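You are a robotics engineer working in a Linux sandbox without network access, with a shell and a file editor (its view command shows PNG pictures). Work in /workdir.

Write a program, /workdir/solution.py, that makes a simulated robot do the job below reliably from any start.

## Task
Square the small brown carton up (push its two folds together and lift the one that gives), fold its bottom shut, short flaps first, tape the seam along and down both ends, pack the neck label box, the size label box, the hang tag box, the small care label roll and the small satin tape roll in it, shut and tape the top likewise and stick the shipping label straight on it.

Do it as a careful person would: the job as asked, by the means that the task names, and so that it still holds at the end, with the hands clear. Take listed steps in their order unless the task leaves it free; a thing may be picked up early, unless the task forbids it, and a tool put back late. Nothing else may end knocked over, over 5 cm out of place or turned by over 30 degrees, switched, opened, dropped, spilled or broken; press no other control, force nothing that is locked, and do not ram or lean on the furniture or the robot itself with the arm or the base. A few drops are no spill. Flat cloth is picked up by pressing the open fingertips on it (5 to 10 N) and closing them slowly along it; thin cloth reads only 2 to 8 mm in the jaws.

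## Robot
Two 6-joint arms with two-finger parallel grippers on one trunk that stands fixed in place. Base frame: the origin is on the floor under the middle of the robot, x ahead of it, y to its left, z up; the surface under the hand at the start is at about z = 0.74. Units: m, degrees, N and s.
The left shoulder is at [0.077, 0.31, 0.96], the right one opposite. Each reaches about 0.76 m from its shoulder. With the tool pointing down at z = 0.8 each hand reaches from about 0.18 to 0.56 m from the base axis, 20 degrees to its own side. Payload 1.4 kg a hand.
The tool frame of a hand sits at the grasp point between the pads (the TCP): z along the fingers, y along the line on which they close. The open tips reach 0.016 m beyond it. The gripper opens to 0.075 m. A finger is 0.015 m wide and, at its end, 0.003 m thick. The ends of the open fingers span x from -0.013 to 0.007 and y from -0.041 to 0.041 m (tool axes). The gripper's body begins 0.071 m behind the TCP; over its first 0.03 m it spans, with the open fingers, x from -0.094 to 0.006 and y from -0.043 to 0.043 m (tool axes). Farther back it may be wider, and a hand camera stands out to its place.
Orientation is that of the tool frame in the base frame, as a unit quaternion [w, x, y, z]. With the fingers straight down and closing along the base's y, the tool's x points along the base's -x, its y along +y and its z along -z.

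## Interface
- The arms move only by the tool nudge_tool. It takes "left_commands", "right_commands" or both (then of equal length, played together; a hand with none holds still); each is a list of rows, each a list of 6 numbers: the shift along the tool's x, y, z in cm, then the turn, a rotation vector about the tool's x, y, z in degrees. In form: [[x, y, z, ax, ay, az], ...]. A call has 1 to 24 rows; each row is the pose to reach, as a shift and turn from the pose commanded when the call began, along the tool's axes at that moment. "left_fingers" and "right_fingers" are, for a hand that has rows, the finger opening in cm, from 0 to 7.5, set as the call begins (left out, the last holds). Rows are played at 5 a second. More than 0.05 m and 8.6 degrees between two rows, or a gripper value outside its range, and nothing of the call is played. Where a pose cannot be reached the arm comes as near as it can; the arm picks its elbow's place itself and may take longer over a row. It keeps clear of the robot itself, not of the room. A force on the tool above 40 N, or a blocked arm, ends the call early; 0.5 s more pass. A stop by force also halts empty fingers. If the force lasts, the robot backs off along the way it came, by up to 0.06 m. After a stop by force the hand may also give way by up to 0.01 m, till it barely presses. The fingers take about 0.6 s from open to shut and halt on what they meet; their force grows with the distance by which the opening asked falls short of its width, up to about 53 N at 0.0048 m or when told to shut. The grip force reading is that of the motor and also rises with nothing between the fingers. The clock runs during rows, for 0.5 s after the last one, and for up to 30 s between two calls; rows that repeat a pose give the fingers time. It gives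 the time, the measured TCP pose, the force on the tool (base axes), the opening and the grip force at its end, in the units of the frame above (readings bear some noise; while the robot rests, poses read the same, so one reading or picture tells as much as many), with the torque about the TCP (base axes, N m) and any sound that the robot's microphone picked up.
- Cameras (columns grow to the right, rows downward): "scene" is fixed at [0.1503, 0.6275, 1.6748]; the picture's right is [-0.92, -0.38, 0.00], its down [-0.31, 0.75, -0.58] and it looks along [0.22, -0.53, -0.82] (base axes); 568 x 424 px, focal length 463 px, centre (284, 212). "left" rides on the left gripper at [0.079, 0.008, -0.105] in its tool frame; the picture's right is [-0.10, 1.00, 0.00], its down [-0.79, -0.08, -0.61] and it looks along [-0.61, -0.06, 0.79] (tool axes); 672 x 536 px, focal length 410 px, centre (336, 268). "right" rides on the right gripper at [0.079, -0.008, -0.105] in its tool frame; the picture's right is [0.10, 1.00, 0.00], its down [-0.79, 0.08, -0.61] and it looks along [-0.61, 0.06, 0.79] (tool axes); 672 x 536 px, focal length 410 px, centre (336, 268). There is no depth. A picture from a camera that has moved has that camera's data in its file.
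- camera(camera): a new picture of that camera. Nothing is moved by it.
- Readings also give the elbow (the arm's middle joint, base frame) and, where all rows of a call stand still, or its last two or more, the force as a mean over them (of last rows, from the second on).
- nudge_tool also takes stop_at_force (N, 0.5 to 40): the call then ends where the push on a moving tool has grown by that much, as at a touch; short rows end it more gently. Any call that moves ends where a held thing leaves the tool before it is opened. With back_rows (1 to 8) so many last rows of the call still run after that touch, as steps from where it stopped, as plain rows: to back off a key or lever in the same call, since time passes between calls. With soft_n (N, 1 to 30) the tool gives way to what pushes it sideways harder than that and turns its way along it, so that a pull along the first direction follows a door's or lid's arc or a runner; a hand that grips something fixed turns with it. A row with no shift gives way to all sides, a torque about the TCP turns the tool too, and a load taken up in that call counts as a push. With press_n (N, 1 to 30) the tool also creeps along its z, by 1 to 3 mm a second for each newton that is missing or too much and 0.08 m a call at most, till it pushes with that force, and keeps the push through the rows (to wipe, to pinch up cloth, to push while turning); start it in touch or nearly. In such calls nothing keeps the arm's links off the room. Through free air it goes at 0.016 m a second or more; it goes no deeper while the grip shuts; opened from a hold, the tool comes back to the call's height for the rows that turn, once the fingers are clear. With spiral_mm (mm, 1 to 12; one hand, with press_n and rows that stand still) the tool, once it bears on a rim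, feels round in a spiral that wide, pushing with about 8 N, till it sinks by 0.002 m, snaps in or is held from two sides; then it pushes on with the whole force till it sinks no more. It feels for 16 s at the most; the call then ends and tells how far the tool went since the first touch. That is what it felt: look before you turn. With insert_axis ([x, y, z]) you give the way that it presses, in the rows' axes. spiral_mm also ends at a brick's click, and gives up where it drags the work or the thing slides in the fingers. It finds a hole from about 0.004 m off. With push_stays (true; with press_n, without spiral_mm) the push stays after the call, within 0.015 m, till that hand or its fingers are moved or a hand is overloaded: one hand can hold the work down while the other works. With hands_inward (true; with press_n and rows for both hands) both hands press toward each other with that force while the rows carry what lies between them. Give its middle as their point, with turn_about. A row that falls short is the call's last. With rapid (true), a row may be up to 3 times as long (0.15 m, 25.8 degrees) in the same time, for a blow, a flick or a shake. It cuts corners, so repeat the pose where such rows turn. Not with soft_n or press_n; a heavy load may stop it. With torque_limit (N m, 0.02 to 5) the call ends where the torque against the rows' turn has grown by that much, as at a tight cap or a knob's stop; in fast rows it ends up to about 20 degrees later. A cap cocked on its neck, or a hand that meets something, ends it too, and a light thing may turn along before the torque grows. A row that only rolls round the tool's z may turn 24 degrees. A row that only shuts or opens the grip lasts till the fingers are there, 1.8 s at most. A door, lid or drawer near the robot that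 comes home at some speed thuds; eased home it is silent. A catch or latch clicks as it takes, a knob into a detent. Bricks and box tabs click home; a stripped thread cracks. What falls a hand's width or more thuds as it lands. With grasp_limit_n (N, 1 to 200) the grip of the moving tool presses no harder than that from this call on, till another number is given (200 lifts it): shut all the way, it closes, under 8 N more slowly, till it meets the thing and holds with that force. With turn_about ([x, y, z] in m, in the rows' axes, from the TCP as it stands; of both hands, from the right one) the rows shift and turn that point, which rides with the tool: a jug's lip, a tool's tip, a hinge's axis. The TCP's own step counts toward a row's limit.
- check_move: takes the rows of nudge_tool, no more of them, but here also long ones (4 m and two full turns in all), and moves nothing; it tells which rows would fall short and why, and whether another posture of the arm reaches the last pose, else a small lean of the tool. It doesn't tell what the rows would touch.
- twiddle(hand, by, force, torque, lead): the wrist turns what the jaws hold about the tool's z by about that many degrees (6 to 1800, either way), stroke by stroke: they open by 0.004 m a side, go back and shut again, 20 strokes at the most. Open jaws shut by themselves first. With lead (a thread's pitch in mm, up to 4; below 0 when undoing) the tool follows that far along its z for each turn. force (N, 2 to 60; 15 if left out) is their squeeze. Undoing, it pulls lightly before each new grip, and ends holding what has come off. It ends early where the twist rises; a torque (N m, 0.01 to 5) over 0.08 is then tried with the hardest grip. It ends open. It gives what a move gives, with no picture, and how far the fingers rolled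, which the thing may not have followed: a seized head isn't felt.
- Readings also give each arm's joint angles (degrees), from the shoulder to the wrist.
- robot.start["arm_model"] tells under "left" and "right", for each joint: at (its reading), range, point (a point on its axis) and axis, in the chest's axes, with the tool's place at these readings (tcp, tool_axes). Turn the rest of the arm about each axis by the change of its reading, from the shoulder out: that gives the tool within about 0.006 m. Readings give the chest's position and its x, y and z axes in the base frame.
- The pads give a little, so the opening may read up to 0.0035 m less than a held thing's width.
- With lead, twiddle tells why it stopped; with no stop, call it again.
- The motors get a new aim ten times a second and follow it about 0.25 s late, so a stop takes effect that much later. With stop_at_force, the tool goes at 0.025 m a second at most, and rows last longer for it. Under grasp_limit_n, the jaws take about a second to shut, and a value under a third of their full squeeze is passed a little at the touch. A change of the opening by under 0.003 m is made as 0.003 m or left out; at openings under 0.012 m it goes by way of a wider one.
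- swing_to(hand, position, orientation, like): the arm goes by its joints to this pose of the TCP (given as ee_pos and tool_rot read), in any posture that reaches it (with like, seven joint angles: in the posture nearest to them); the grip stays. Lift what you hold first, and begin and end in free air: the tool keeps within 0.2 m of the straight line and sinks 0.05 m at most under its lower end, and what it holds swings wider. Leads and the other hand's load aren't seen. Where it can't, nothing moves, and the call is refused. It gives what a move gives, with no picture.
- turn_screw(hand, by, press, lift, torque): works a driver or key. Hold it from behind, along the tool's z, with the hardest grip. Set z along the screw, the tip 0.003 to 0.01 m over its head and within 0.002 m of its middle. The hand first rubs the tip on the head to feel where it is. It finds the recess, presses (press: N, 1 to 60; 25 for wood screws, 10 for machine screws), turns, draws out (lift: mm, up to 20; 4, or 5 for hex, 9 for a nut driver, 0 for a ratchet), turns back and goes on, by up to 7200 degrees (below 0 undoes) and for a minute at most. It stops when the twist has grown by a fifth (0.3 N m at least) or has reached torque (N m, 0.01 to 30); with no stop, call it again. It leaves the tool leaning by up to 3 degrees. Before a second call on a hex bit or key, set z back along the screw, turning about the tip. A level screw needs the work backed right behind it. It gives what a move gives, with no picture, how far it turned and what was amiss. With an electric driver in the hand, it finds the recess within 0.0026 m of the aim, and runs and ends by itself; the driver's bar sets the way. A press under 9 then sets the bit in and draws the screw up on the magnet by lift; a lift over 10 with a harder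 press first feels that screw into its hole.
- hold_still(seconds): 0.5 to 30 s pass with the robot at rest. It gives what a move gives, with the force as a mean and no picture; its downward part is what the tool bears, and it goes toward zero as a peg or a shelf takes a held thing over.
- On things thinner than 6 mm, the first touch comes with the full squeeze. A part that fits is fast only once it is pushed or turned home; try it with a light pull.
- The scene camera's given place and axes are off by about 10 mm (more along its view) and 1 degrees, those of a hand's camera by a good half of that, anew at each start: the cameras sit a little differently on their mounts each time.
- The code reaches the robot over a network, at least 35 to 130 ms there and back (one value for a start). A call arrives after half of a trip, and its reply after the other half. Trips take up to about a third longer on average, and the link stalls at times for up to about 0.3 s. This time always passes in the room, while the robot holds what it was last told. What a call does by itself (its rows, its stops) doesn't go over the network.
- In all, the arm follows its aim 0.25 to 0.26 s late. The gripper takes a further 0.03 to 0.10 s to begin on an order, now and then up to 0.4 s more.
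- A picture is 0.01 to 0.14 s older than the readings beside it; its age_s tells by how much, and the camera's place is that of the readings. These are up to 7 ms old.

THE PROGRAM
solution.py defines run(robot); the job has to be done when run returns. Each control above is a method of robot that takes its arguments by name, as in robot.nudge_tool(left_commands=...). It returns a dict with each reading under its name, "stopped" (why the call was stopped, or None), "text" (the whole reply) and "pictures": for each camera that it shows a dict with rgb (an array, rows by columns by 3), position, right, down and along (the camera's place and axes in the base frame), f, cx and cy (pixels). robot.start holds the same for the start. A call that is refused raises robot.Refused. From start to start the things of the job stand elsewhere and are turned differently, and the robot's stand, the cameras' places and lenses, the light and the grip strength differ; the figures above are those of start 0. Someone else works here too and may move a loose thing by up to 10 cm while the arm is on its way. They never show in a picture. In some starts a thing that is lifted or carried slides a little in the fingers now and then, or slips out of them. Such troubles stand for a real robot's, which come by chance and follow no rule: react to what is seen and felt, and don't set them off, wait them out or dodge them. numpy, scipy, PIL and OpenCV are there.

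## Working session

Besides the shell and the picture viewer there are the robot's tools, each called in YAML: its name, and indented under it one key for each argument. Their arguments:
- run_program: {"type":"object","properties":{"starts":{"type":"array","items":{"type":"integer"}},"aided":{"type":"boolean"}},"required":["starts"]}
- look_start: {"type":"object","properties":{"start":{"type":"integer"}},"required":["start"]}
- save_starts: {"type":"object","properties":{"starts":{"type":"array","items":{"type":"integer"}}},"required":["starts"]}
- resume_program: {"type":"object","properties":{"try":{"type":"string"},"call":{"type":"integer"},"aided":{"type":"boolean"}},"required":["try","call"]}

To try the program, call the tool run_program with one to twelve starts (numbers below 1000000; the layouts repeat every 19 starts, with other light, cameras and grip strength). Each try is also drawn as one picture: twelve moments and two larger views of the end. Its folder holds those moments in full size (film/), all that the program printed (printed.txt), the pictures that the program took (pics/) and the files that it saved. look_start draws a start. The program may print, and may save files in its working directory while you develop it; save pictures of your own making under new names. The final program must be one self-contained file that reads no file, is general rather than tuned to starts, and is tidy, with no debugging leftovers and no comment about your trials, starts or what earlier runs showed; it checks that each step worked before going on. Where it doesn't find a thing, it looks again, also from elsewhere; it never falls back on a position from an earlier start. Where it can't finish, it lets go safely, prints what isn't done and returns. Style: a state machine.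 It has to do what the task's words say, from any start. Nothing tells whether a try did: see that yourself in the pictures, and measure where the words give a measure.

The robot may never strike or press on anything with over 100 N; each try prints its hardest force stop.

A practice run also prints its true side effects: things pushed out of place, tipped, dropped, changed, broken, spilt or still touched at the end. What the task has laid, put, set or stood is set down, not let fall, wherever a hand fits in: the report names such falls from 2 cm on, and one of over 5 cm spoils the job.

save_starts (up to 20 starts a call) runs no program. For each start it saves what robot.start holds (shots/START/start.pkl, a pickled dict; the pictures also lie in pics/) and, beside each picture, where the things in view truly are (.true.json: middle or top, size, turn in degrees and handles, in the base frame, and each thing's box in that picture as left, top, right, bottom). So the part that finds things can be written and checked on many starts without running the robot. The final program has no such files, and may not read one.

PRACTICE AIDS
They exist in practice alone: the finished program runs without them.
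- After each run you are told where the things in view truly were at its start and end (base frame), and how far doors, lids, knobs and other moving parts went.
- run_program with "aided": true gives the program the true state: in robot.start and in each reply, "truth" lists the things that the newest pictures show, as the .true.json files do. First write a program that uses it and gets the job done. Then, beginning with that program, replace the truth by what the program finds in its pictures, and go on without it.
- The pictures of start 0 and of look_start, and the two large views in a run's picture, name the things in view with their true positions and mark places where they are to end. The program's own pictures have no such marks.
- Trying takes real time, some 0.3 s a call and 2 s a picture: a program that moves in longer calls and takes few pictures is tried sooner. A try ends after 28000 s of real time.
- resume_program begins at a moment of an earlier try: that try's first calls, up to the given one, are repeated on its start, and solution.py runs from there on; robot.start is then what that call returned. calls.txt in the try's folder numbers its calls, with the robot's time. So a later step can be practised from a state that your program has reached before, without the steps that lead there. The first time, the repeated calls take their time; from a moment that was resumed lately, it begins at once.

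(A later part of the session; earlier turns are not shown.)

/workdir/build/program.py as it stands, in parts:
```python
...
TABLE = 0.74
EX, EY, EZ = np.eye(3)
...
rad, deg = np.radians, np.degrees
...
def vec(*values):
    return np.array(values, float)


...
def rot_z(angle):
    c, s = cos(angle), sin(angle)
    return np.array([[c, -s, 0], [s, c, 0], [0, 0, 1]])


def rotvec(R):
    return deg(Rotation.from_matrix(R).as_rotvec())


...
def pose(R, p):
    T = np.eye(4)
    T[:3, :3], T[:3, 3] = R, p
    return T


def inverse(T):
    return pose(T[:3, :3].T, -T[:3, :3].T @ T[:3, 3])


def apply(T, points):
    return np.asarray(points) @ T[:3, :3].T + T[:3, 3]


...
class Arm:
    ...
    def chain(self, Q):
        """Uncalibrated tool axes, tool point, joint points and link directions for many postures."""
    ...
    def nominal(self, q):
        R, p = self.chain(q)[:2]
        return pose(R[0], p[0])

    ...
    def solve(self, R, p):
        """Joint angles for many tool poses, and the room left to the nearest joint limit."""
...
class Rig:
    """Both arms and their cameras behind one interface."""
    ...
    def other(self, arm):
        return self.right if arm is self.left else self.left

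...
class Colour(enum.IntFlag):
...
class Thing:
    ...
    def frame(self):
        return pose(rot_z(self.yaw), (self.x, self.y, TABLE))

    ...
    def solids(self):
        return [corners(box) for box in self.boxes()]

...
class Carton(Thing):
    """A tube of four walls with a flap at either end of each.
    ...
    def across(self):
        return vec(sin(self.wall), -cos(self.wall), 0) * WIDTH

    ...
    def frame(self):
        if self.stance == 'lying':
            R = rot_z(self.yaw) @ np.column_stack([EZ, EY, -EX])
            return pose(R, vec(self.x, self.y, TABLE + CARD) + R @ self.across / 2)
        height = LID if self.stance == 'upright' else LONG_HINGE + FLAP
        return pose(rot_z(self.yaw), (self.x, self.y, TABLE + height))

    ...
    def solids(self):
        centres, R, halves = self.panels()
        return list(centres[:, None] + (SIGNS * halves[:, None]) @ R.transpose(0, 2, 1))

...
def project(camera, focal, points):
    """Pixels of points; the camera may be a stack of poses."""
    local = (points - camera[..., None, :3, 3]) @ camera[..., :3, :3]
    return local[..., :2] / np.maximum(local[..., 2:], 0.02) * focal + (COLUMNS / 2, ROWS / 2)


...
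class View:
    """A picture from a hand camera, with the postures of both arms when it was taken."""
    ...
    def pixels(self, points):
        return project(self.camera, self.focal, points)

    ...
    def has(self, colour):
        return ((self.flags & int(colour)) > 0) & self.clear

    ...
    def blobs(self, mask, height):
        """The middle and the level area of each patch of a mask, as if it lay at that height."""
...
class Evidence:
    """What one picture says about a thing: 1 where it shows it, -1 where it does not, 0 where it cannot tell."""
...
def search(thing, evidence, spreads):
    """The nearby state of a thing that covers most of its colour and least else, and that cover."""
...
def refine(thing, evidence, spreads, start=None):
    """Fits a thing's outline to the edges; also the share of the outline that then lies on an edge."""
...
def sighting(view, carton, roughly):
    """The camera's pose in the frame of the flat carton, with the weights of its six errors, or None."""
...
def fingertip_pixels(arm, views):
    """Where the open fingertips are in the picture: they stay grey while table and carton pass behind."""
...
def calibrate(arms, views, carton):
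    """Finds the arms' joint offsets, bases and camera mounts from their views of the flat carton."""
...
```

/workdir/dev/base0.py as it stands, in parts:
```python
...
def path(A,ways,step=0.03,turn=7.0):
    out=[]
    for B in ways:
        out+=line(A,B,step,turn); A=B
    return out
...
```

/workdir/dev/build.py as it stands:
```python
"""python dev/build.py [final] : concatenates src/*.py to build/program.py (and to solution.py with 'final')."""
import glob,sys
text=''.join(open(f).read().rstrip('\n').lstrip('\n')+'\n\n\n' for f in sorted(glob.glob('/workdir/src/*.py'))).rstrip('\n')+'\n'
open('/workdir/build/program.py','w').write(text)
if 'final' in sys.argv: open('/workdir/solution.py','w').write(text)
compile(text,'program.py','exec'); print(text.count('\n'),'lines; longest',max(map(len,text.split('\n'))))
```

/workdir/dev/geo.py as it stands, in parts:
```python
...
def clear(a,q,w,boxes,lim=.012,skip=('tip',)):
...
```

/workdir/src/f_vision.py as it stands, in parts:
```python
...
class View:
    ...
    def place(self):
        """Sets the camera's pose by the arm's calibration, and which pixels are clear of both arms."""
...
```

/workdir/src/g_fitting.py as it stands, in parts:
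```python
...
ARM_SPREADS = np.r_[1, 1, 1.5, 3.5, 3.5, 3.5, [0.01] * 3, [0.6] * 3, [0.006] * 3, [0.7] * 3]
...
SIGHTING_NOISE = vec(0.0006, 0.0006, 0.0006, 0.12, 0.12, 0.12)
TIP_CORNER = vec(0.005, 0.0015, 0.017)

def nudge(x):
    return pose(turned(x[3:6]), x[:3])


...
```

run_program:
  starts: [1,6,8,11,5]
  aided: true

```text
start 1: the program ran to its end; ended at 72 s after 47 calls; force stops 0; side effects: none; picture: runs/060_start1/film.png
truly, at the start (base frame, m): small brown carton middle [0.26, -0.195, 0.742], turned -116.0 degrees; neck label box middle [0.318, 0.024, 0.757], turned 42.0 degrees; small brown carton inside top [0.219, -0.175, 0.818], turned -116.0 degrees; size label box middle [0.423, 0.1, 0.755], turned 9.0 degrees; hang tag box middle [0.432, -0.31, 0.758], turned -178.0 degrees; small care label roll middle [0.555, -0.107, 0.756], turned -15.0 degrees; small satin tape roll middle [0.511, -0.24, 0.756], turned -67.0 degrees; shipping label middle [0.194, -0.531, 0.815], turned -156.0 degrees; small brown carton back top flap middle [0.275, -0.368, 0.751], turned to 0.0 degrees (shut 90.0, open 0.0); small brown carton back wall middle [0.195, -0.33, 0.751], turned to 178.0 degrees (shut 90.0, open 0.0); label feeder middle [0.208, -0.561, 0.777], turned -156.0 degrees; small brown carton left bottom flap middle [0.198, -0.126, 0.748], turned to 0.0 degrees (shut 90.0, open 0.0); small brown carton left wall middle [0.275, -0.163, 0.748], turned to 2.0 degrees (shut 90.0, open 0.0); small brown carton front bottom flap middle [0.18, -0.156, 0.742], turned to 0.0 degrees (shut 90.0, open 0.0); small brown carton front top flap middle [0.34, -0.233, 0.742], turned to 0.0 degrees (shut 90.0, open 0.0); small brown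 carton back bottom flap middle [0.115, -0.291, 0.751], turned to 0.0 degrees (shut 90.0, open 0.0)
truly, at the end (base frame, m): small brown carton middle [0.26, -0.195, 0.742], turned -116.0 degrees; neck label box middle [0.318, 0.024, 0.757], turned 42.0 degrees; small brown carton inside top [0.219, -0.175, 0.818], turned -116.0 degrees; size label box middle [0.423, 0.1, 0.755], turned 9.0 degrees; hang tag box middle [0.432, -0.31, 0.758], turned -178.0 degrees; small care label roll middle [0.555, -0.107, 0.756], turned -15.0 degrees; small satin tape roll middle [0.511, -0.24, 0.756], turned -67.0 degrees; shipping label middle [0.194, -0.531, 0.815], turned -156.0 degrees; small brown carton left bottom flap middle [0.198, -0.126, 0.748], turned to 0.0 degrees (shut 90.0, open 0.0); small brown carton front bottom flap middle [0.18, -0.156, 0.742], turned to 0.0 degrees (shut 90.0, open 0.0); small brown carton left wall middle [0.275, -0.163, 0.748], turned to 2.0 degrees (shut 90.0, open 0.0); small brown carton back bottom flap middle [0.115, -0.291, 0.751], turned to 0.0 degrees (shut 90.0, open 0.0); small brown carton back wall middle [0.195, -0.33, 0.751], turned to 178.0 degrees (shut 90.0, open 0.0); small brown carton left top flap middle [0.351, -0.2, 0.748], turned to 0.0 degrees (shut 90.0, open 0.0); small brown carton front top flap middle [0.34, -0.233, 0.742], turned to 0.0 degrees (shut 90.0, open 0.0); small brown carton back top flap middle [0.275, -0.368, 0.751], turned to 0.0 degrees (shut 90.0, open 0.0)
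truly, parts that move: small brown carton back top flap turns from 90 (shut) to 0 (open) degrees: 0 at the start, 0 to 0 on the way, 0 at the end; small brown carton back wall turns from 90 (shut) to 0 (open) degrees: 178 at the start, 178 to 178 on the way, 178 at the end; small brown carton left bottom flap turns from 90 (shut) to 0 (open) degrees: 0 at the start, 0 to 0 on the way, 0 at the end; small brown carton left wall turns from 90 (shut) to 0 (open) degrees: 2 at the start, 2 to 2 on the way, 2 at the end; small brown carton front bottom flap turns from 90 (shut) to 0 (open) degrees: 0 at the start, 0 to 0 on the way, 0 at the end; small brown carton front top flap turns from 90 (shut) to 0 (open) degrees: 0 at the start, 0 to 0 on the way, 0 at the end; small brown carton back bottom flap turns from 90 (shut) to 0 (open) degrees: 0 at the start, 0 to 0 on the way, 0 at the end; small brown carton left top flap turns from 90 (shut) to 0 (open) degrees: 0 at the start, 0 to 0 on the way, 0 at the end
left (0.36, 0.36) 0.84 [-26.  -8.  97.  83.  69. 104.]
right (0.36, -0.47) 0.88 [ -1.   4.  99.  83. 118. -27.]
left (0.6, 0.32) 1.0 [-44. -30. 129.  51.  44. 107.]
right (0.62, -0.36) 0.96 [ 48.  16. 102.  65. 150. -68.]
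left (0.42, 0.1) 0.88 [-24.  -5. 110.  76.  42.  94.]
right (0.62, -0.08) 1.0 [ 65.  18.  83.  72. 143. -65.]
[ 0.21836144 -0.32239446  0.74      ] 0.04009612733837565
Carton(x=np.float64(0.2556741181086223), y=np.float64(-0.20529317448695625), yaw=-27.15615022794647, stance='lying', wall=2.0, near=0.0, right=0.0, far=0.0, left=0.0) {'name': 'small brown carton', 'centre': [0.26, -0.195, 0.742], 'size': [0.22, 0.101, 0.004], 'yaw': -116.0, 'tilt': 0, 'foot_top_z': [0.74, 0.743]}
275 113
[ 33.   6. 123.  28.  37.  76.]
[ 68. -11. 152. -15.  73. 112.]
[52. 34. 77. 54. 48. 79.]
[ 75.  28.  55.  76.  91. 106.]
[73. 12. 96. 50. 86. 21.]
[ 70.  47.  47.  70.  89. -82.]
[ 54.  20.  94.  39.  60. -95.]
[  67.   -6.  128.   12.   88. -108.]
213 8
[ 13.  16. 102.  79.  92.   5.]
[ 21. -22. 136.  67.  96. -18.]
[ 62. -19. 140.  72. 117. -49.]
[ 58.  21. 108.  81. 108. -31.]
[   9.   -5.  121.   72.   95. -106.]
[-45. -16. 132.  77.  70.  44.]
[  1. -16. 130.  71.  87.  73.]
[ 40. -15. 130.  73.  99. 105.]
2.37225046

start 6: the program ran to its end; ended at 74 s after 46 calls; force stops 0; side effects: none; picture: runs/060_start6/film.png
truly, at the start (base frame, m): small brown carton middle [0.339, 0.008, 0.742], turned -123.0 degrees; neck label box middle [0.41, 0.203, 0.757], turned -78.0 degrees; small brown carton inside top [0.302, 0.033, 0.818], turned -123.0 degrees; size label box middle [0.212, 0.432, 0.755], turned -60.0 degrees; hang tag box middle [0.427, 0.453, 0.758], turned -14.0 degrees; small care label roll middle [0.389, 0.331, 0.756], turned -14.0 degrees; small satin tape roll middle [0.252, 0.277, 0.756], turned 135.0 degrees; shipping label middle [0.502, -0.223, 0.815], turned -92.0 degrees; small brown carton front bottom flap middle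 [0.265, 0.057, 0.742], turned to 0.0 degrees (shut 90.0, open 0.0); small brown carton left bottom flap middle [0.287, 0.084, 0.748], turned to 0.0 degrees (shut 90.0, open 0.0); small brown carton left wall middle [0.359, 0.038, 0.748], turned to 2.0 degrees (shut 90.0, open 0.0); small brown carton back bottom flap middle [0.183, -0.069, 0.751], turned to 0.0 degrees (shut 90.0, open 0.0); small brown carton back wall middle [0.258, -0.117, 0.751], turned to 178.0 degrees (shut 90.0, open 0.0); small brown carton front top flap middle [0.414, -0.04, 0.742], turned to 0.0 degrees (shut 90.0, open 0.0); small brown carton left top flap middle [0.43, -0.008, 0.748], turned to 0.0 degrees (shut 90.0, open 0.0); small brown carton back top flap middle [0.332, -0.166, 0.751], turned to 0.0 degrees (shut 90.0, open 0.0)
truly, at the end (base frame, m): small brown carton middle [0.339, 0.008, 0.742], turned -123.0 degrees; neck label box middle [0.41, 0.203, 0.757], turned -78.0 degrees; small brown carton inside top [0.302, 0.033, 0.818], turned -123.0 degrees; size label box middle [0.212, 0.432, 0.755], turned -60.0 degrees; hang tag box middle [0.427, 0.453, 0.758], turned -14.0 degrees; small care label roll middle [0.389, 0.331, 0.756], turned -14.0 degrees; small satin tape roll middle [0.252, 0.277, 0.756], turned 135.0 degrees; shipping label middle [0.502, -0.223, 0.815], turned -92.0 degrees; small brown carton back bottom flap middle [0.183, -0.069, 0.751], turned to 0.0 degrees (shut 90.0, open 0.0); small brown carton front bottom flap middle [0.265, 0.057, 0.742], turned to 0.0 degrees (shut 90.0, open 0.0); small brown carton left bottom flap middle [0.287, 0.084, 0.748], turned to 0.0 degrees (shut 90.0, open 0.0); small brown carton back wall middle [0.258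, -0.117, 0.751], turned to 178.0 degrees (shut 90.0, open 0.0); small brown carton left wall middle [0.359, 0.038, 0.748], turned to 2.0 degrees (shut 90.0, open 0.0); small brown carton back top flap middle [0.332, -0.166, 0.751], turned to 0.0 degrees (shut 90.0, open 0.0); small brown carton front top flap middle [0.414, -0.04, 0.742], turned to 0.0 degrees (shut 90.0, open 0.0); small brown carton left top flap middle [0.43, -0.008, 0.748], turned to 0.0 degrees (shut 90.0, open 0.0)
truly, parts that move: small brown carton front bottom flap turns from 90 (shut) to 0 (open) degrees: 0 at the start, 0 to 0 on the way, 0 at the end; small brown carton left bottom flap turns from 90 (shut) to 0 (open) degrees: 0 at the start, 0 to 0 on the way, 0 at the end; small brown carton left wall turns from 90 (shut) to 0 (open) degrees: 2 at the start, 2 to 2 on the way, 2 at the end; small brown carton back bottom flap turns from 90 (shut) to 0 (open) degrees: 0 at the start, 0 to 0 on the way, 0 at the end; small brown carton back wall turns from 90 (shut) to 0 (open) degrees: 178 at the start, 178 to 178 on the way, 178 at the end; small brown carton front top flap turns from 90 (shut) to 0 (open) degrees: 0 at the start, 0 to 0 on the way, 0 at the end; small brown carton left top flap turns from 90 (shut) to 0 (open) degrees: 0 at the start, 0 to 0 on the way, 0 at the end; small brown carton back top flap turns from 90 (shut) to 0 (open) degrees: 0 at the start, 0 to 0 on the way, 0 at the end
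left (0.36, 0.36) 0.88 [ 50. -28. 129.  81. 134. -69.]
right (0.36, -0.47) 0.88 [ 33.   5. 121.  80. 134.   6.]
left (0.6, 0.32) 0.96 [  50.   -2.  117.   53.  144. -102.]
right (0.62, -0.36) 0.96 [ 48.  16. 102.  65. 150. -67.]
left (0.42, 0.1) 0.96 [ 45. -23.  97.  82. 110. -81.]
right (0.62, -0.08) 0.96 [  48.  -17.  120.   38.  123. -101.]
[0.3078899  0.00352591 0.74      ] 0.07546609610552812
Carton(x=np.float64(0.3303312520377393), y=np.float64(0.01566667636488437), yaw=-42.098898610600955, stance='lying', wall=2.0, near=0.0, right=0.0, far=0.0, left=0.0) {'name': 'small brown carton', 'centre': [0.339, 0.008, 0.742], 'size': [0.22, 0.101, 0.004], 'yaw': -123.0, 'tilt': 0, 'foot_top_z': [0.74, 0.743]}
283 78
[ 74.  20.  78.  77. 113. -95.]
[ 18.  16.  93.  75.  55. -93.]
[  72.  -29.  146.   27.  112. -107.]
[ 65. -15. 125.  52.  97.  21.]
[ 22. -29. 127.  61.  62.  44.]
[ 71.   9.  81.  81. 102.  79.]
[30. 27. 77. 81. 64. 44.]
[-30. -19. 157.  67.  29.  64.]
260 45
[ -7. -30. 126.  80.  61. -71.]
[ 35. -11. 124.  51.  75. -42.]
[ 20.  23.  83.  83.  65. -44.]
[ 72.  27.  92.  73. 117. -55.]
[-28.   0. 130.  75.  45.  62.]
[22. 16. 99. 71. 62. 97.]
[ 35. -29. 120.  73.  69.  70.]
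[ 68.  17.  91.  76. 100.  97.]
2.416443973

start 8: the program ran to its end; ended at 78 s after 47 calls; force stops 0; side effects: none; picture: runs/060_start8/film.png
truly, at the start (base frame, m): small brown carton middle [0.472, -0.066, 0.742], turned -94.0 degrees; neck label box middle [0.448, 0.207, 0.757], turned -88.0 degrees; small brown carton inside top [0.427, -0.062, 0.818], turned -94.0 degrees; size label box middle [0.697, 0.232, 0.755], turned 112.0 degrees; hang tag box middle [0.726, -0.075, 0.758], turned 53.0 degrees; small care label roll middle [0.528, 0.102, 0.756], turned 179.0 degrees; small satin tape roll middle [0.64, 0.057, 0.756], turned 59.0 degrees; shipping label middle [0.786, -0.368, 0.815], turned -92.0 degrees; small brown carton back bottom flap middle [0.372, -0.208, 0.751], turned to 0.0 degrees (shut 90.0, open 0.0); small brown carton front bottom flap middle [0.383, -0.059, 0.742], turned to 0.0 degrees (shut 90.0, open 0.0); small brown carton left bottom flap middle [0.39, -0.024, 0.748], turned to 0.0 degrees (shut 90.0, open 0.0); small brown carton back wall middle [0.46, -0.215, 0.751], turned to 178.0 degrees (shut 90.0, open 0.0); small brown carton left wall middle [0.474, -0.031, 0.748], turned to 2.0 degrees (shut 90.0, open 0.0); small brown carton back top flap middle [0.549, -0.222, 0.751], turned to 0.0 degrees (shut 90.0, open 0.0); small brown carton front top flap middle [0.56, -0.073, 0.742], turned to 0.0 degrees (shut 90.0, open 0.0); small brown carton left top flap middle [0.559, -0.037, 0.748], turned to 0.0 degrees (shut 90.0, open 0.0)
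truly, at the end (base frame, m): small brown carton middle [0.472, -0.066, 0.742], turned -94.0 degrees; neck label box middle [0.448, 0.207, 0.757], turned -88.0 degrees; small brown carton inside top [0.427, -0.062, 0.818], turned -94.0 degrees; size label box middle [0.697, 0.232, 0.755], turned 112.0 degrees; hang tag box middle [0.726, -0.075, 0.758], turned 53.0 degrees; small care label roll middle [0.528, 0.102, 0.756], turned 179.0 degrees; small satin tape roll middle [0.64, 0.057, 0.756], turned 59.0 degrees; shipping label middle [0.786, -0.368, 0.815], turned -92.0 degrees; small brown carton back wall middle [0.46, -0.215, 0.751], turned to 178.0 degrees (shut 90.0, open 0.0); small brown carton back top flap middle [0.549, -0.222, 0.751], turned to 0.0 degrees (shut 90.0, open 0.0); small brown carton back bottom flap middle [0.372, -0.208, 0.751], turned to 0.0 degrees (shut 90.0, open 0.0); small brown carton front top flap middle [0.56, -0.073, 0.742], turned to 0.0 degrees (shut 90.0, open 0.0); small brown carton front bottom flap middle [0.383, -0.059, 0.742], turned to 0.0 degrees (shut 90.0, open 0.0); small brown carton left wall middle [0.474, -0.031, 0.748], turned to 2.0 degrees (shut 90.0, open 0.0); small brown carton left top flap middle [0.559, -0.037, 0.748], turned to 0.0 degrees (shut 90.0, open 0.0); small brown carton left bottom flap middle [0.39, -0.024, 0.748], turned to 0.0 degrees (shut 90.0, open 0.0)
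truly, parts that move: small brown carton back bottom flap turns from 90 (shut) to 0 (open) degrees: 0 at the start, 0 to 0 on the way, 0 at the end; small brown carton front bottom flap turns from 90 (shut) to 0 (open) degrees: 0 at the start, 0 to 0 on the way, 0 at the end; small brown carton left bottom flap turns from 90 (shut) to 0 (open) degrees: 0 at the start, 0 to 0 on the way, 0 at the end; small brown carton back wall turns from 90 (shut) to 0 (open) degrees: 178 at the start, 178 to 178 on the way, 178 at the end; small brown carton left wall turns from 90 (shut) to 0 (open) degrees: 2 at the start, 2 to 2 on the way, 2 at the end; small brown carton back top flap turns from 90 (shut) to 0 (open) degrees: 0 at the start, 0 to 0 on the way, 0 at the end; small brown carton front top flap turns from 90 (shut) to 0 (open) degrees: 0 at the start, 0 to 0 on the way, 0 at the end; small brown carton left top flap turns from 90 (shut) to 0 (open) degrees: 0 at the start, 0 to 0 on the way, 0 at the end
left (0.36, 0.36) 0.88 [ 27.  -5. 102.  82. 124. -93.]
right (0.36, -0.47) 0.88 [ -1.   4.  99.  83. 117. -27.]
left (0.6, 0.32) 0.96 [  50.   -2.  117.   53.  144. -102.]
right (0.62, -0.36) 0.96 [ 48.  16. 102.  65. 150. -68.]
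left (0.42, 0.1) 0.96 [ 45. -23.  97.  82. 109. -81.]
right (0.62, -0.08) 0.96 [  48.  -17.  120.   38.  123. -102.]
[ 0.45467352 -0.17917005  0.74      ] 0.0692063601990528
Carton(x=np.float64(0.4664026314540228), y=np.float64(-0.05978071652212616), yaw=-5.8819663645635725, stance='lying', wall=2.0, near=0.0, right=0.0, far=0.0, left=0.0) {'name': 'small brown carton', 'centre': [0.472, -0.066, 0.742], 'size': [0.22, 0.101, 0.004], 'yaw': -94.0, 'tilt': 0, 'foot_top_z': [0.74, 0.743]}
257 113
[ 33.  17. 100.  34.  71. -83.]
[ 48.  49.  42.  72.  96. -91.]
[ 71.   6. 130.   6. 131. -72.]
[19. 42. 52. 78. 53. 64.]
[ 61.  44.  55.  66. 111. 102.]
[ 72.   1. 110.  39. 116. 100.]
[ 40. -13. 132.  18.  79.  83.]
[  4.  12. 120.  33.  29.  66.]
281 84
[ 22.   4. 110.  51.  92. -26.]
[-0.  8. 89. 83. 64. 31.]
[ 22. -27. 129.  48.  84.  77.]
[ 64. -13. 116.  64. 126.  56.]
[ 42.  41.  63.  82. 114. 100.]
[-35.  13. 109.  69.  30. 106.]
[ 49.  32.  68.  83. 122. -85.]
[  -1.   28.   83.   68.   62. -100.]
2.376671529

start 11: the program ran to its end; ended at 70 s after 46 calls; force stops 0; side effects: none; picture: runs/060_start11/film.png
truly, at the start (base frame, m): small brown carton middle [0.417, -0.082, 0.742], turned -86.0 degrees; neck label box middle [0.559, 0.243, 0.757], turned 61.0 degrees; small brown carton inside top [0.372, -0.085, 0.818], turned -86.0 degrees; size label box middle [0.266, 0.254, 0.755], turned -112.0 degrees; hang tag box middle [0.353, 0.115, 0.758], turned 98.0 degrees; small care label roll middle [0.385, 0.277, 0.756], turned 178.0 degrees; small satin tape roll middle [0.517, 0.112, 0.756], turned 46.0 degrees; shipping label middle [0.599, -0.407, 0.815], turned -103.0 degrees; red tape gun middle [0.382, -0.491, 0.769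], turned -11.0 degrees; small brown carton left bottom flap middle [0.33, -0.052, 0.748], turned to 0.0 degrees (shut 90.0, open 0.0); small brown carton right bottom flap middle [0.343, -0.272, 0.744], turned to -0.0 degrees (shut 90.0, open 0.0); small brown carton left wall middle [0.414, -0.047, 0.748], turned to 2.0 degrees (shut 90.0, open 0.0); small brown carton back bottom flap middle [0.337, -0.237, 0.751], turned to 0.0 degrees (shut 90.0, open 0.0); small brown carton front bottom flap middle [0.328, -0.088, 0.742], turned to 0.0 degrees (shut 90.0, open 0.0); small brown carton right wall middle [0.428, -0.267, 0.744], turned to 2.0 degrees (shut 90.0, open 0.0); small brown carton left top flap middle [0.499, -0.042, 0.748], turned to 0.0 degrees (shut 90.0, open 0.0)
truly, at the end (base frame, m): small brown carton middle [0.417, -0.082, 0.742], turned -86.0 degrees; neck label box middle [0.559, 0.243, 0.757], turned 61.0 degrees; small brown carton inside top [0.372, -0.085, 0.818], turned -86.0 degrees; size label box middle [0.266, 0.254, 0.755], turned -112.0 degrees; hang tag box middle [0.353, 0.115, 0.758], turned 98.0 degrees; small care label roll middle [0.385, 0.277, 0.756], turned 178.0 degrees; small satin tape roll middle [0.517, 0.112, 0.756], turned 46.0 degrees; shipping label middle [0.599, -0.407, 0.815], turned -103.0 degrees; red tape gun middle [0.382, -0.491, 0.769], turned -11.0 degrees; small brown carton right bottom flap middle [0.343, -0.272, 0.744], turned to -0.0 degrees (shut 90.0, open 0.0); small brown carton back bottom flap middle [0.337, -0.237, 0.751], turned to 0.0 degrees (shut 90.0, open 0.0); small brown carton right wall middle [0.428, -0.267, 0.744], turned to 2.0 degrees (shut 90.0, open 0.0); small brown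 carton back wall middle [0.426, -0.232, 0.751], turned to 178.0 degrees (shut 90.0, open 0.0); small brown carton right top flap middle [0.513, -0.261, 0.744], turned to -0.0 degrees (shut 90.0, open 0.0); small brown carton back top flap middle [0.515, -0.226, 0.751], turned to 0.0 degrees (shut 90.0, open 0.0); label feeder middle [0.631, -0.415, 0.777], turned -103.0 degrees
truly, parts that move: small brown carton left bottom flap turns from 90 (shut) to 0 (open) degrees: 0 at the start, 0 to 0 on the way, 0 at the end; small brown carton right bottom flap turns from 90 (shut) to 0 (open) degrees: -0 at the start, -0 to -0 on the way, -0 at the end; small brown carton left wall turns from 90 (shut) to 0 (open) degrees: 2 at the start, 2 to 2 on the way, 2 at the end; small brown carton back bottom flap turns from 90 (shut) to 0 (open) degrees: 0 at the start, 0 to 0 on the way, 0 at the end; small brown carton front bottom flap turns from 90 (shut) to 0 (open) degrees: 0 at the start, 0 to 0 on the way, 0 at the end; small brown carton right wall turns from 90 (shut) to 0 (open) degrees: 2 at the start, 2 to 2 on the way, 2 at the end; small brown carton left top flap turns from 90 (shut) to 0 (open) degrees: 0 at the start, 0 to 0 on the way, 0 at the end; small brown carton back wall turns from 90 (shut) to 0 (open) degrees: 178 at the start, 178 to 178 on the way, 178 at the end
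left (0.36, 0.36) 0.88 [ -6. -22. 117.  77.  90.  32.]
right (0.36, -0.47) 0.88 [ -0.   4.  99.  83. 117. -27.]
left (0.6, 0.32) 1.0 [-45. -30. 129.  51.  44. 107.]
right (0.62, -0.36) 0.96 [ 48.  16. 102.  65. 150. -68.]
left (0.42, 0.1) 0.92 [-28. -13. 111.  82.  46.  81.]
right (0.62, -0.08) 1.0 [ 66.  18.  83.  72. 142. -66.]
[ 0.42274374 -0.19391278  0.74      ] 0.06874909117695237
Carton(x=np.float64(0.4072406826597656), y=np.float64(-0.07934868961355182), yaw=4.398526316932065, stance='lying', wall=2.0, near=0.0, right=0.0, far=0.0, left=0.0) {'name': 'small brown carton', 'centre': [0.417, -0.082, 0.742], 'size': [0.22, 0.101, 0.004], 'yaw': -86.0, 'tilt': 0, 'foot_top_z': [0.74, 0.743]}
271 108
[ 25.   4. 111.  39.  45.  92.]
[ 56. -16. 145.   2.  90. 113.]
[62.  7. 90. 58. 98. 63.]
[ 35.  37.  52.  77.  68. 102.]
[ 74.  -6. 130.  18. 118. -42.]
[ 34.   4. 119.  21.  76. -97.]
[ 73.  42.  61.  68. 126. -51.]
[ 29.  51.  37.  82.  63. -93.]
296 80
[  4. -21. 117.  64.  76. -38.]
[ 48. -26. 127.  57. 112. -75.]
[  25.   20.   78.   77.   99. -105.]
[-26.   9.  94.  83.  61. -92.]
[ 73.   1. 108.  80. 127.  26.]
[31. 20. 80. 80. 93. 67.]
[ 56. -21. 133.  49. 116. 110.]
[-44.  12. 111.  81.  32.  90.]
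2.367630521

start 5: the program ran to its end; ended at 75 s after 46 calls; force stops 0; side effects: none; picture: runs/060_start5/film.png
truly, at the start (base frame, m): small brown carton middle [0.444, -0.13, 0.742], turned -74.0 degrees; neck label box middle [0.505, 0.1, 0.757], turned 74.0 degrees; small brown carton inside top [0.401, -0.142, 0.818], turned -74.0 degrees; size label box middle [0.597, 0.041, 0.755], turned -98.0 degrees; hang tag box middle [0.528, 0.247, 0.758], turned 2.0 degrees; small care label roll middle [0.397, 0.094, 0.756], turned -67.0 degrees; small satin tape roll middle [0.359, 0.185, 0.756], turned -109.0 degrees; shipping label middle [0.627, -0.404, 0.815], turned -117.0 degrees; small brown carton left bottom flap middle [0.353, -0.119, 0.748], turned to 0.0 degrees (shut 90.0, open 0.0); small brown carton front bottom flap middle [0.358, -0.154, 0.742], turned to 0.0 degrees (shut 90.0, open 0.0); small brown carton left wall middle [0.435, -0.096, 0.748], turned to 2.0 degrees (shut 90.0, open 0.0); small brown carton back bottom flap middle [0.399, -0.298, 0.751], turned to 0.0 degrees (shut 90.0, open 0.0); small brown carton right bottom flap middle [0.412, -0.331, 0.744], turned to -0.0 degrees (shut 90.0, open 0.0); small brown carton back wall middle [0.484, -0.274, 0.751], turned to 178.0 degrees (shut 90.0, open 0.0); small brown carton left top flap middle [0.516, -0.073, 0.748], turned to 0.0 degrees (shut 90.0, open 0.0); small brown carton front top flap middle [0.53, -0.106, 0.742], turned to 0.0 degrees (shut 90.0, open 0.0)
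truly, at the end (base frame, m): small brown carton middle [0.444, -0.13, 0.742], turned -74.0 degrees; neck label box middle [0.505, 0.1, 0.757], turned 74.0 degrees; small brown carton inside top [0.401, -0.142, 0.818], turned -74.0 degrees; size label box middle [0.597, 0.041, 0.755], turned -98.0 degrees; hang tag box middle [0.528, 0.247, 0.758], turned 2.0 degrees; small care label roll middle [0.397, 0.094, 0.756], turned -67.0 degrees; small satin tape roll middle [0.359, 0.185, 0.756], turned -109.0 degrees; shipping label middle [0.627, -0.404, 0.815], turned -117.0 degrees; small brown carton left wall middle [0.435, -0.096, 0.748], turned to 2.0 degrees (shut 90.0, open 0.0); small brown carton left top flap middle [0.516, -0.073, 0.748], turned to 0.0 degrees (shut 90.0, open 0.0); small brown carton left bottom flap middle [0.353, -0.119, 0.748], turned to 0.0 degrees (shut 90.0, open 0.0); small brown carton front top flap middle [0.53, -0.106, 0.742], turned to 0.0 degrees (shut 90.0, open 0.0); small brown carton front bottom flap middle [0.358, -0.154, 0.742], turned to 0.0 degrees (shut 90.0, open 0.0); small brown carton back wall middle [0.484, -0.274, 0.751], turned to 178.0 degrees (shut 90.0, open 0.0); small brown carton back top flap middle [0.57, -0.25, 0.751], turned to 0.0 degrees (shut 90.0, open 0.0); small brown carton back bottom flap middle [0.399, -0.298, 0.751], turned to 0.0 degrees (shut 90.0, open 0.0)
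truly, parts that move: small brown carton left bottom flap turns from 90 (shut) to 0 (open) degrees: 0 at the start, 0 to 0 on the way, 0 at the end; small brown carton front bottom flap turns from 90 (shut) to 0 (open) degrees: 0 at the start, 0 to 0 on the way, 0 at the end; small brown carton left wall turns from 90 (shut) to 0 (open) degrees: 2 at the start, 2 to 2 on the way, 2 at the end; small brown carton back bottom flap turns from 90 (shut) to 0 (open) degrees: 0 at the start, 0 to 0 on the way, 0 at the end; small brown carton right bottom flap turns from 90 (shut) to 0 (open) degrees: -0 at the start, -0 to -0 on the way, -0 at the end; small brown carton back wall turns from 90 (shut) to 0 (open) degrees: 178 at the start, 178 to 178 on the way, 178 at the end; small brown carton left top flap turns from 90 (shut) to 0 (open) degrees: 0 at the start, 0 to 0 on the way, 0 at the end; small brown carton front top flap turns from 90 (shut) to 0 (open) degrees: 0 at the start, 0 to 0 on the way, 0 at the end
left (0.36, 0.36) 0.88 [ 27.  -5. 102.  82. 124. -93.]
right (0.36, -0.47) 0.92 [-39. -24. 103.  81.  75. 100.]
left (0.6, 0.32) 0.96 [  50.   -2.  117.   54.  144. -102.]
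right (0.62, -0.36) 0.96 [-19. -27. 122.  46.  68. 103.]
left (0.42, 0.1) 0.96 [ 45. -23.  97.  82. 109. -81.]
right (0.62, -0.08) 0.92 [-11.  15.  83.  62.  48. 112.]
[ 0.50106249 -0.1741127   0.74      ] 0.06601621690740893
Carton(x=np.float64(0.45539086871747453), y=np.float64(-0.1250968561999533), yaw=17.469300384496506, stance='lying', wall=2.0, near=0.0, right=0.0, far=0.0, left=0.0) {'name': 'small brown carton', 'centre': [0.444, -0.13, 0.742], 'size': [0.22, 0.101, 0.004], 'yaw': -74.0, 'tilt': 0, 'foot_top_z': [0.74, 0.743]}
238 110
[ 34.  20.  99.  24.  76. -97.]
[ 72.  45.  62.  55. 131. -54.]
[ 71.  19. 114.  10. 131. -72.]
[33. 31. 75. 59. 65.  6.]
[54. 54. 33. 72. 97. 19.]
[ 68.  18.  84.  49. 109. 103.]
[ 51.   1. 130.  -0.  86. 109.]
[ 16.  30.  86.  42.  36. 110.]
286 82
[-30.   8. 100.  77.  58. -40.]
[ 18.  13.  79.  82. 101. -44.]
[ 63.  16. 100.  71. 134.   9.]
[ 43. -24. 124.  62. 111.  47.]
[ 34.  33.  75.  74. 115.  91.]
[-44. -11. 129.  60.  39. 100.]
[ 73.  -2. 131.  50. 148. -99.]
[  51.   34.   73.   79.  134. -107.]
2.513536074
```

```bash
cd /workdir
cat > dev/offline.py <<'E'
import sys,pickle,time; sys.path.insert(0,'/workdir/build')
import program
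from program import *
np.set_printoptions(suppress=True,precision=2,linewidth=220)
def load(run):
    data,truth,start=pickle.load(open(f'/workdir/runs/{run}/views.pkl','rb'))
    class R: pass
    R.start=start; rig=Rig(R); views=[]
    for h,p,ql,qr,w in data:
        rig.left.q,rig.right.q=ql,qr; arm=getattr(rig,h); arm.width=w; views.append(View(p,arm,rig.other(arm)))
    return rig,views,truth
PAL={Colour.TABLE:(90,120,170),Colour.CARD:(150,100,40),Colour.TAPE:(255,140,0),Colour.RED:(255,0,0),Colour.PINK:(255,120,220),Colour.GREEN:(0,220,0),Colour.YELLOW:(255,255,0),Colour.BLUE:(0,0,255),Colour.WHITE:(255,255,255),Colour.DARK:(40,40,40)}
def classes(v):
    im=np.full_like(v.rgb,(0,90,80))
    for c,col in PAL.items(): im[(v.flags&int(c))>0]=col
    im[~v.clear]//=3; return im
def overlay(v,things,im=None):
    im=(v.rgb if im is None else im).copy()
    for t in things:
        for s in t.solids():
            cv2.polylines(im,[cv2.convexHull((np.clip(v.pixels(s),-3000,3000)*16).astype(np.int32))],True,(255,0,255),1,cv2.LINE_AA,4)
    cv2.drawContours(im,cv2.findContours(v.clear.astype('u1'),cv2.RETR_LIST,cv2.CHAIN_APPROX_SIMPLE)[0],-1,(255,255,0),1)
    return im
def sheet(ims,cols=3,scale=.75,out='/workdir/tmp/m.png'):
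    ims=[cv2.resize(i[:420],None,fx=scale,fy=scale,interpolation=cv2.INTER_AREA) for i in ims]; ims+=[ims[0]*0]*(-len(ims)%cols)
    cv2.imwrite(out,np.vstack([np.hstack(ims[i:i+cols]) for i in range(0,len(ims),cols)])[...,::-1])
def rough(views):
    p,area=max((b for v in views for b in v.blobs(v.has(Colour.CARD),TABLE)),key=lambda b:b[1])
    ev=[Evidence(v,Carton(0,0,0)) for v in views]
    return max((search(Carton(*(p+rot_z(y)@EY*.075)[:2],y),ev,dict(x=.04,y=.04,yaw=15)) for y in (-50,-25,0,25,50)),key=lambda r:r[1])[0]
E
cat > tmp/t1.py <<'E'
import sys; sys.path.insert(0,'/workdir/dev')
from offline import *
for k in map(int,sys.argv[1:]):
    rig,views,truth=load(f'060_start{k}'); t=time.process_time()
    c=calibrate(rig.arms,views,rough(views[:6])); T=truth['small brown carton']
    print(k,'time %.1f'%(time.process_time()-t),(c.place-vec(*T['centre'][:2],T['yaw']+90))*vec(1000,1000,1))
    for a in rig.arms:
        print(' ',a.name,'off',a.offset,'mount',a.mount[:3,3]*1000,rotvec(a.mount[:3,:3]),'base',(apply(a.base,vec(.35,0,.8))-vec(.35,0,.8))*1000,rotvec(a.base[:3,:3]))
        vs=[v for v in views if v.arm is a]
        print('   tips',[project(a.lens@a.mount,a.focal,p[None])[0]-x for p,x in fingertip_pixels(a,vs)])
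        o=[]
        for v in vs:
            s=sighting(v,c,False)
            if s is None: o.append('-'); continue
            f,q=refine(c,[Evidence(v,c)],dict(x=.02,y=.02,yaw=3)); d=(f.place-c.place)*vec(1000,1000,1); o.append('%.1f,%.1f,%.1f(%.2f)'%(*d,q))
        print('  ',*o)
    pickle.dump((rig.arms,c),open(f'tmp/cal{k}.pkl','wb'))
E
python tmp/t1.py 1 5 6 8 11
```

```text
1 time 3.0 [3.4  1.1  0.23]
  left off [-0.41  0.82  0.01  0.01 -0.04 -3.6 ] mount [ 9.03 -4.21  7.41] [-0.33  0.39 -0.3 ] base [2.48 1.27 2.04] [ 0.89 -0.29  0.07]
   tips [array([-4.71,  0.79]), array([ 1.47, -1.21])]
   - - - -1.9,-0.9,-0.2(0.94) 0.3,0.9,-0.1(0.90) 0.6,-0.2,0.0(0.89) 2.1,-0.2,0.1(0.88) -2.2,0.0,0.1(0.94) 1.7,1.5,0.1(0.89) 0.5,-1.2,-0.0(0.89) -0.2,-1.1,-0.1(0.94)
  right off [-0.16 -0.77 -0.44 -1.13 -0.15  0.81] mount [ 1.01 -6.24  3.96] [-0.59 -0.03 -0.86] base [-2.79 -1.72 -2.05] [ 0.1  -0.53 -0.08]
   tips [array([-3.22, -0.26]), array([1.18, 1.46])]
   - - 0.9,1.1,-0.1(0.90) -1.9,-0.5,0.3(0.93) 0.7,0.6,0.0(0.85) -1.3,-0.4,0.5(0.89) 0.7,-0.7,-0.1(0.93) -0.1,-0.3,0.1(0.91) 0.0,-0.3,-0.3(0.75) 1.0,-0.7,0.0(0.93) -0.1,-0.4,-0.1(0.93)
5 time 3.2 [ 3.12 -9.81 -1.32]
  left off [ 0.54  1.18 -0.88 -5.14 -1.97 -0.26] mount [-6.38  6.06 -6.67] [-0.48  0.22  0.76] base [-12.76   3.04   5.16] [ 0.74 -1.01 -0.03]
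   tips [array([-1.29,  0.51]), array([3.03, 0.62])]
   - - 1.5,1.5,0.0(0.94) -1.2,-0.4,-0.2(0.95) -0.2,-0.0,-0.0(0.89) 2.2,1.0,0.3(0.93) 0.1,0.2,0.1(0.94) 1.5,-1.1,-0.2(0.95) -1.3,0.2,0.0(0.95) 0.4,-0.7,-0.0(0.95) -1.5,1.2,0.0(0.96)
  right off [-0.65 -0.24  0.72  2.09  2.32  4.21] mount [ 0.33 -0.66 -1.27] [-0.57  0.18  0.59] base [13.19 -2.45 -1.23] [ 0.1  -0.85  0.04]
   tips [array([-4.99,  0.7 ]), array([ 3.41, -0.28])]
   1.3,-1.2,-0.2(0.90) 0.3,1.0,0.2(0.94) 0.8,2.3,0.5(0.86) -0.6,-0.5,-0.3(0.94) 0.3,-2.3,0.2(0.96) -0.4,0.5,0.2(0.95) 1.7,0.2,-0.4(0.96) 0.3,-2.5,-0.4(0.95) 0.1,-0.6,-0.0(0.95) 1.3,2.4,0.2(0.94) -0.3,-1.5,0.1(0.93)
6 time 3.2 [12.99  0.28 -0.09]
  left off [ 0.44 -0.06  0.76 -5.18  0.17 -1.13] mount [-4.3  -0.87  5.94] [ 0.4  -0.1  -0.32] base [-6.23  2.51  6.1 ] [ 0.28 -0.17 -0.09]
   tips [array([-3.4 ,  0.17]), array([2.57, 0.38])]
   - - 4.3,0.7,0.1(0.94) -0.2,-1.6,-0.1(0.69) -2.2,-1.7,-0.1(0.91) 0.4,1.1,0.0(0.80) 0.3,0.8,0.2(0.93) 1.0,0.6,-0.2(0.93) 0.7,-2.0,0.1(0.90) -2.2,-1.0,-0.1(0.92) 1.8,1.7,0.4(0.93)
  right off [-0.23  0.39  0.03 -1.31  0.96  2.07] mount [0.12 0.81 0.54] [-0.44 -0.29 -0.12] base [ 5.32 -2.21  3.08] [-0.29 -0.88  0.06]
   tips [array([-1.91, -0.45]), array([ 1.45, -0.5 ])]
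   - - - 0.4,0.8,0.2(0.89) 0.9,1.9,0.1(0.94) -1.6,-2.2,-0.3(0.91) -0.0,-1.1,0.1(0.74) -0.2,-1.9,-0.2(0.78) -0.2,-0.4,0.0(0.90) -0.9,1.0,-0.1(0.90) -0.7,-1.6,-0.3(0.93)
8 time 3.2 [ 6.65  0.26 -0.71]
  left off [ 0.54 -0.04  0.34 -1.54  1.35 -5.34] mount [ 2.84 -2.31 -2.33] [-0.84  0.11  0.04] base [ 2.59 -2.73  1.43] [ 0.4  -0.52 -0.19]
   tips [array([-3.03,  0.13]), array([ 1.64, -1.25])]
   - - 2.4,-1.1,0.2(0.95) 0.3,-0.7,-0.2(0.91) -0.7,1.0,-0.3(0.92) 0.8,0.4,0.2(0.92) -0.6,0.1,0.2(0.95) 0.5,0.4,0.3(0.95) 0.1,-2.0,-0.2(0.94) 0.4,-0.5,-0.2(0.95) -1.1,1.0,-0.2(0.95)
  right off [ 0.86 -0.19  0.17 -1.89  3.32  0.25] mount [ 0.56  2.45 -4.99] [-0.36  0.81  0.02] base [-3.08  2.97 -0.38] [-0.12 -0.54  0.19]
   tips [array([-3.27,  0.03]), array([0.77, 0.22])]
   - -1.3,-0.1,0.2(0.89) 0.3,-0.1,-0.0(0.96) -0.1,-0.0,0.1(0.93) 0.9,-2.1,-0.4(0.95) 1.1,2.1,-0.0(0.94) -0.1,-0.3,0.2(0.94) 0.4,-1.2,-0.4(0.93) 0.4,-0.3,-0.2(0.96) -0.2,-0.4,0.3(0.96) 0.3,1.0,0.1(0.93)
11 time 3.5 [-1.17 -1.38 -0.67]
  left off [ 0.22  0.48  0.18 -1.4  -0.07 -1.74] mount [ 7.47 -0.54 -7.29] [0.14 0.36 0.47] base [-1.77  1.34  2.05] [ 0.7  -0.9  -0.07]
   tips [array([-3.43,  1.95]), array([ 4.27, -0.49])]
   - - 0.5,-0.1,-0.0(0.92) -0.5,0.9,-0.2(0.96) -0.5,1.1,-0.0(0.94) -0.1,-1.2,-0.2(0.96) 1.1,-0.2,0.2(0.96) -0.5,-1.8,-0.2(0.93) -0.1,0.0,0.1(0.93) 1.0,0.9,0.1(0.93) -0.4,0.3,0.1(0.94)
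  right off [ 0.07  0.21 -0.08  0.44  1.13  2.71] mount [ 2.05 -1.9   1.97] [0.06 0.53 0.61] base [ 1.42 -1.18 -0.79] [-0.07 -0.99  0.07]
   tips [array([-2.79, -0.86]), array([ 3.29, -0.18])]
   0.0,-2.4,0.1(0.90) -0.8,0.9,0.3(0.94) -1.1,0.8,0.1(0.95) 0.2,1.7,0.3(0.94) 0.4,1.9,0.2(0.94) -1.8,-3.0,0.2(0.94) 0.3,1.3,-0.4(0.94) -0.1,-1.9,0.1(0.94) -0.0,0.4,-0.2(0.96) 1.0,1.4,-0.4(0.94) 0.4,-1.3,-0.3(0.95)
```

```bash
cd /workdir; sed -i 's/TIP_CORNER = vec(0.005, 0.0015, 0.017)/TIP_CORNER = vec(0.005, 0.0025, 0.017)/' src/g_fitting.py; python dev/build.py; cat > tmp/t2.py <<'E'
import sys; sys.path.insert(0,'/workdir/dev')
from offline import *
import os
def grav(arm,q):
    R,p,points,(across,below)=arm.chain(q); (s,e,k,w),z=(x[0] for x in points),R[0,:,2]
    piv=np.array([arm.root,s,e,k,w,w]); spins=np.array([-arm.side*EZ,*[across[0]]*3,-arm.side*below[0],-arm.side*z])
    ms=[(1,(s+e)/2,1.47),(2,(e+k)/2,.98),(3,(k+w)/2,.47),(4,w+.03*z,.4),(5,w+.09*z+.01*R[0,:,0],.6)]
    return np.array([sum(np.cross(c-piv[j],-EZ*9.81*m)@spins[j] for i,c,m in ms if i>=j) for j in range(6)])
if not os.path.exists('tmp/sight.pkl'):
    D=[]
    for k in (1,5,6,8,11):
        rig,views,truth=load(f'060_start{k}'); c=calibrate(rig.arms,views,rough(views[:6])); T=truth['small brown carton']
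        for a in rig.arms:
            vs=[v for v in views if v.arm is a]; S=[]
            for i,v in enumerate(vs):
                s=sighting(v,c,False)
                if s: S.append((v.q,v.lens,s[1],s[2],grav(a,v.q+a.offset),np.sign(v.q-vs[i-1].q)))
            D.append((k,a,c,S,fingertip_pixels(a,vs)))
    pickle.dump(D,open('tmp/sight.pkl','wb'))
D=pickle.load(open('tmp/sight.pkl','rb')); middle=pose(np.eye(3),(.35,0,.8))
def errs(d,x,g,raw=False):
    k,a,c,S,tips=d; v=x*ARM_SPREADS; mount=nudge(v[12:]); base=middle@nudge(v[6:12])@inverse(middle); out=[x]; rw=[]
    for q,lens,seen,W,G,dr in S:
        dq=g[:6]*G+g[6:12]*np.tanh(G/.15)+g[12:18]*dr
        e=inverse(c.frame@seen)@base@a.nominal(q+v[:6]+dq)@lens@mount
        r=np.r_[e[:3,3],deg(e[[2,0,1],[1,2,0]]-e[[1,2,0],[2,0,1]])/2]; out.append(W@r); rw.append(r*[1000,1000,1000,1,1,1])
    out+=[(project(a.lens@mount,a.focal,p[None])[0]-px)/2 for p,px in tips]
    return np.array(rw) if raw else np.concatenate(out)
def jac(f,x):
    r=f(x); return r,np.column_stack([(f(x+1e-4*e)-r)/1e-4 for e in np.eye(len(x))])
for use in ([],[1,2,3,4,5],[7,8,9,10,11],[12,13,14,15,16,17],[1,2,3,4,5,7,8,9,10,11],list(range(1,6))+list(range(7,18))):
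    X=[np.zeros(18) for d in D]; g=np.zeros(18); E=np.eye(18)[use]
    for it in range(4):
        rs=[];n=len(use); Js=[]
        for i,d in enumerate(D):
            r,J=jac(lambda y:errs(d,y[:18],g+y[18:]@E),np.r_[X[i],np.zeros(n)]); F=np.zeros((len(r),18*len(D)+n)); F[:,18*i:18*i+18]=J[:,:18]; F[:,18*len(D):]=J[:,18:]; rs.append(r); Js.append(F)
        r=np.concatenate(rs); J=np.vstack(Js); H=J.T@J; s=-np.linalg.solve(H,J.T@r)
        X=[x+s[18*i:18*i+18] for i,x in enumerate(X)]; g=g+s[18*len(D):]@E
    sd=np.sqrt(np.diag(np.linalg.inv(H)))[18*len(D):]
    print('chi %.0f of %d'%(r@r,len(r)),g[use],'+-',sd,'\n   rms',np.sqrt(np.median(np.vstack([errs(d,x,g,True) for d,x in zip(D,X)])**2,0))*1.48,'mean',(np.mean(X,0)*ARM_SPREADS*np.r_[[1]*6,[1000]*3,1,1,1,[1000]*3,1,1,1]).round(1))
print(np.std(X,0)*ARM_SPREADS*np.r_[[1]*6,[1000]*3,1,1,1,[1000]*3,1,1,1]); print(np.array([s[4] for d in D for s in d[3]]).mean(0),np.array([s[4] for d in D for s in d[3]]).std(0))
E
python tmp/t2.py
```

```text
1133 lines; longest 118
chi 677 of 772 [] +- [] 
   rms [3.27 1.82 1.41 0.23 0.42 0.26] mean [ 0.1  0.2  0.1 -1.5  0.7 -0.2 -0.1  0.1  1.3  0.3 -0.7  0.   1.2 -0.6 -1.1 -0.3  0.2  0.1]
chi 592 of 772 [0.05 0.02 0.47 0.62 1.15] +- [0.01 0.05 0.07 0.11 0.79] 
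   rms [3.29 1.81 1.34 0.24 0.39 0.25] mean [ 0.1 -0.1  0.3 -1.7  0.7 -0.2  1.3 -0.6  3.6  0.2 -0.9  0.   1.2 -0.5 -1.  -0.2  0.2  0.1]
chi 618 of 772 [0.39 0.38 0.18 0.14 0.23] +- [0.33 0.5  0.03 0.03 0.12] 
   rms [3.22 1.9  1.2  0.25 0.35 0.23] mean [ 0.1 -0.   0.  -1.9  0.7 -0.2  0.3 -0.1  4.2  0.2 -0.8 -0.   1.2 -0.7 -0.7 -0.3  0.2  0.1]
chi 562 of 772 [-0.11  0.   -0.03 -0.1  -0.07 -0.09] +- [0.01 0.02 0.02 0.02 0.02 0.02] 
   rms [3.19 1.86 1.26 0.18 0.42 0.16] mean [ 0.1  0.3 -0.2 -1.3  0.7 -0.2 -0.  -0.2  0.6  0.2 -0.7  0.   1.2 -0.6 -1.4 -0.3  0.2  0.1]
chi 566 of 772 [   0.05   -0.03    0.31    0.07 -179.95   -0.18    0.69    0.14    0.19   27.65] +- [ 0.01  0.05  0.1   0.19 99.89  0.34  0.56  0.04  0.06 15.24] 
   rms [3.16 1.87 1.34 0.28 0.34 0.23] mean [ 0.1  0.   0.  -1.8  0.7 -0.2  1.3 -0.6  3.6  0.2 -0.9  0.   1.2 -0.5 -1.1 -0.3  0.2  0.1]
chi 467 of 772 [   0.05   -0.01    0.19    0.08 -126.22   -0.      0.28    0.14    0.22   19.29   -0.11   -0.05   -0.03   -0.08   -0.04   -0.08] +- [  0.01   0.06   0.1    0.19 100.42   0.34   0.56   0.04   0.06  15.32   0.01   0.02   0.02   0.02   0.02   0.02] 
   rms [3.02 1.82 1.1  0.23 0.3  0.14] mean [ 0.1  0.  -0.  -1.5  0.7 -0.2  1.3 -0.8  3.2  0.2 -0.9  0.   1.2 -0.5 -1.3 -0.3  0.2  0.1]
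[0.42 0.4  0.45 2.05 1.38 2.8  6.51 2.16 1.7  0.17 0.35 0.1  4.43 3.31 4.82 0.38 0.3  0.46]
[ 0.    5.94  4.98  0.29 -0.01  0.  ] [0.   3.03 0.43 0.44 0.31 0.02]
```

```bash
cd /workdir; cat >> dev/offline.py <<'E'
def calibrated(k):
    rig,views,truth=load(f'060_start{k}'); arms,c=pickle.load(open(f'/workdir/tmp/cal{k}.pkl','rb'))
    for a,b in zip(rig.arms,arms): a.offset,a.base,a.mount,a.calibrated=b.offset,b.base,b.mount,True
    for v in views: v.place()
    return rig,views,truth,c
E
cat > tmp/t3.py <<'E'
import sys; sys.path.insert(0,'/workdir/dev')
from offline import *
rig,views,truth,c=calibrated(int(sys.argv[1])); I=list(map(int,sys.argv[2:]))
sheet([overlay(views[i],[c]) for i in I[:3]]+[classes(views[i]) for i in I[:3]]+[overlay(views[i],[c]) for i in I[3:]]+[classes(views[i]) for i in I[3:]])
E
python tmp/t3.py 8 0 1 2 3 4 5
```

```text
(no output)
```

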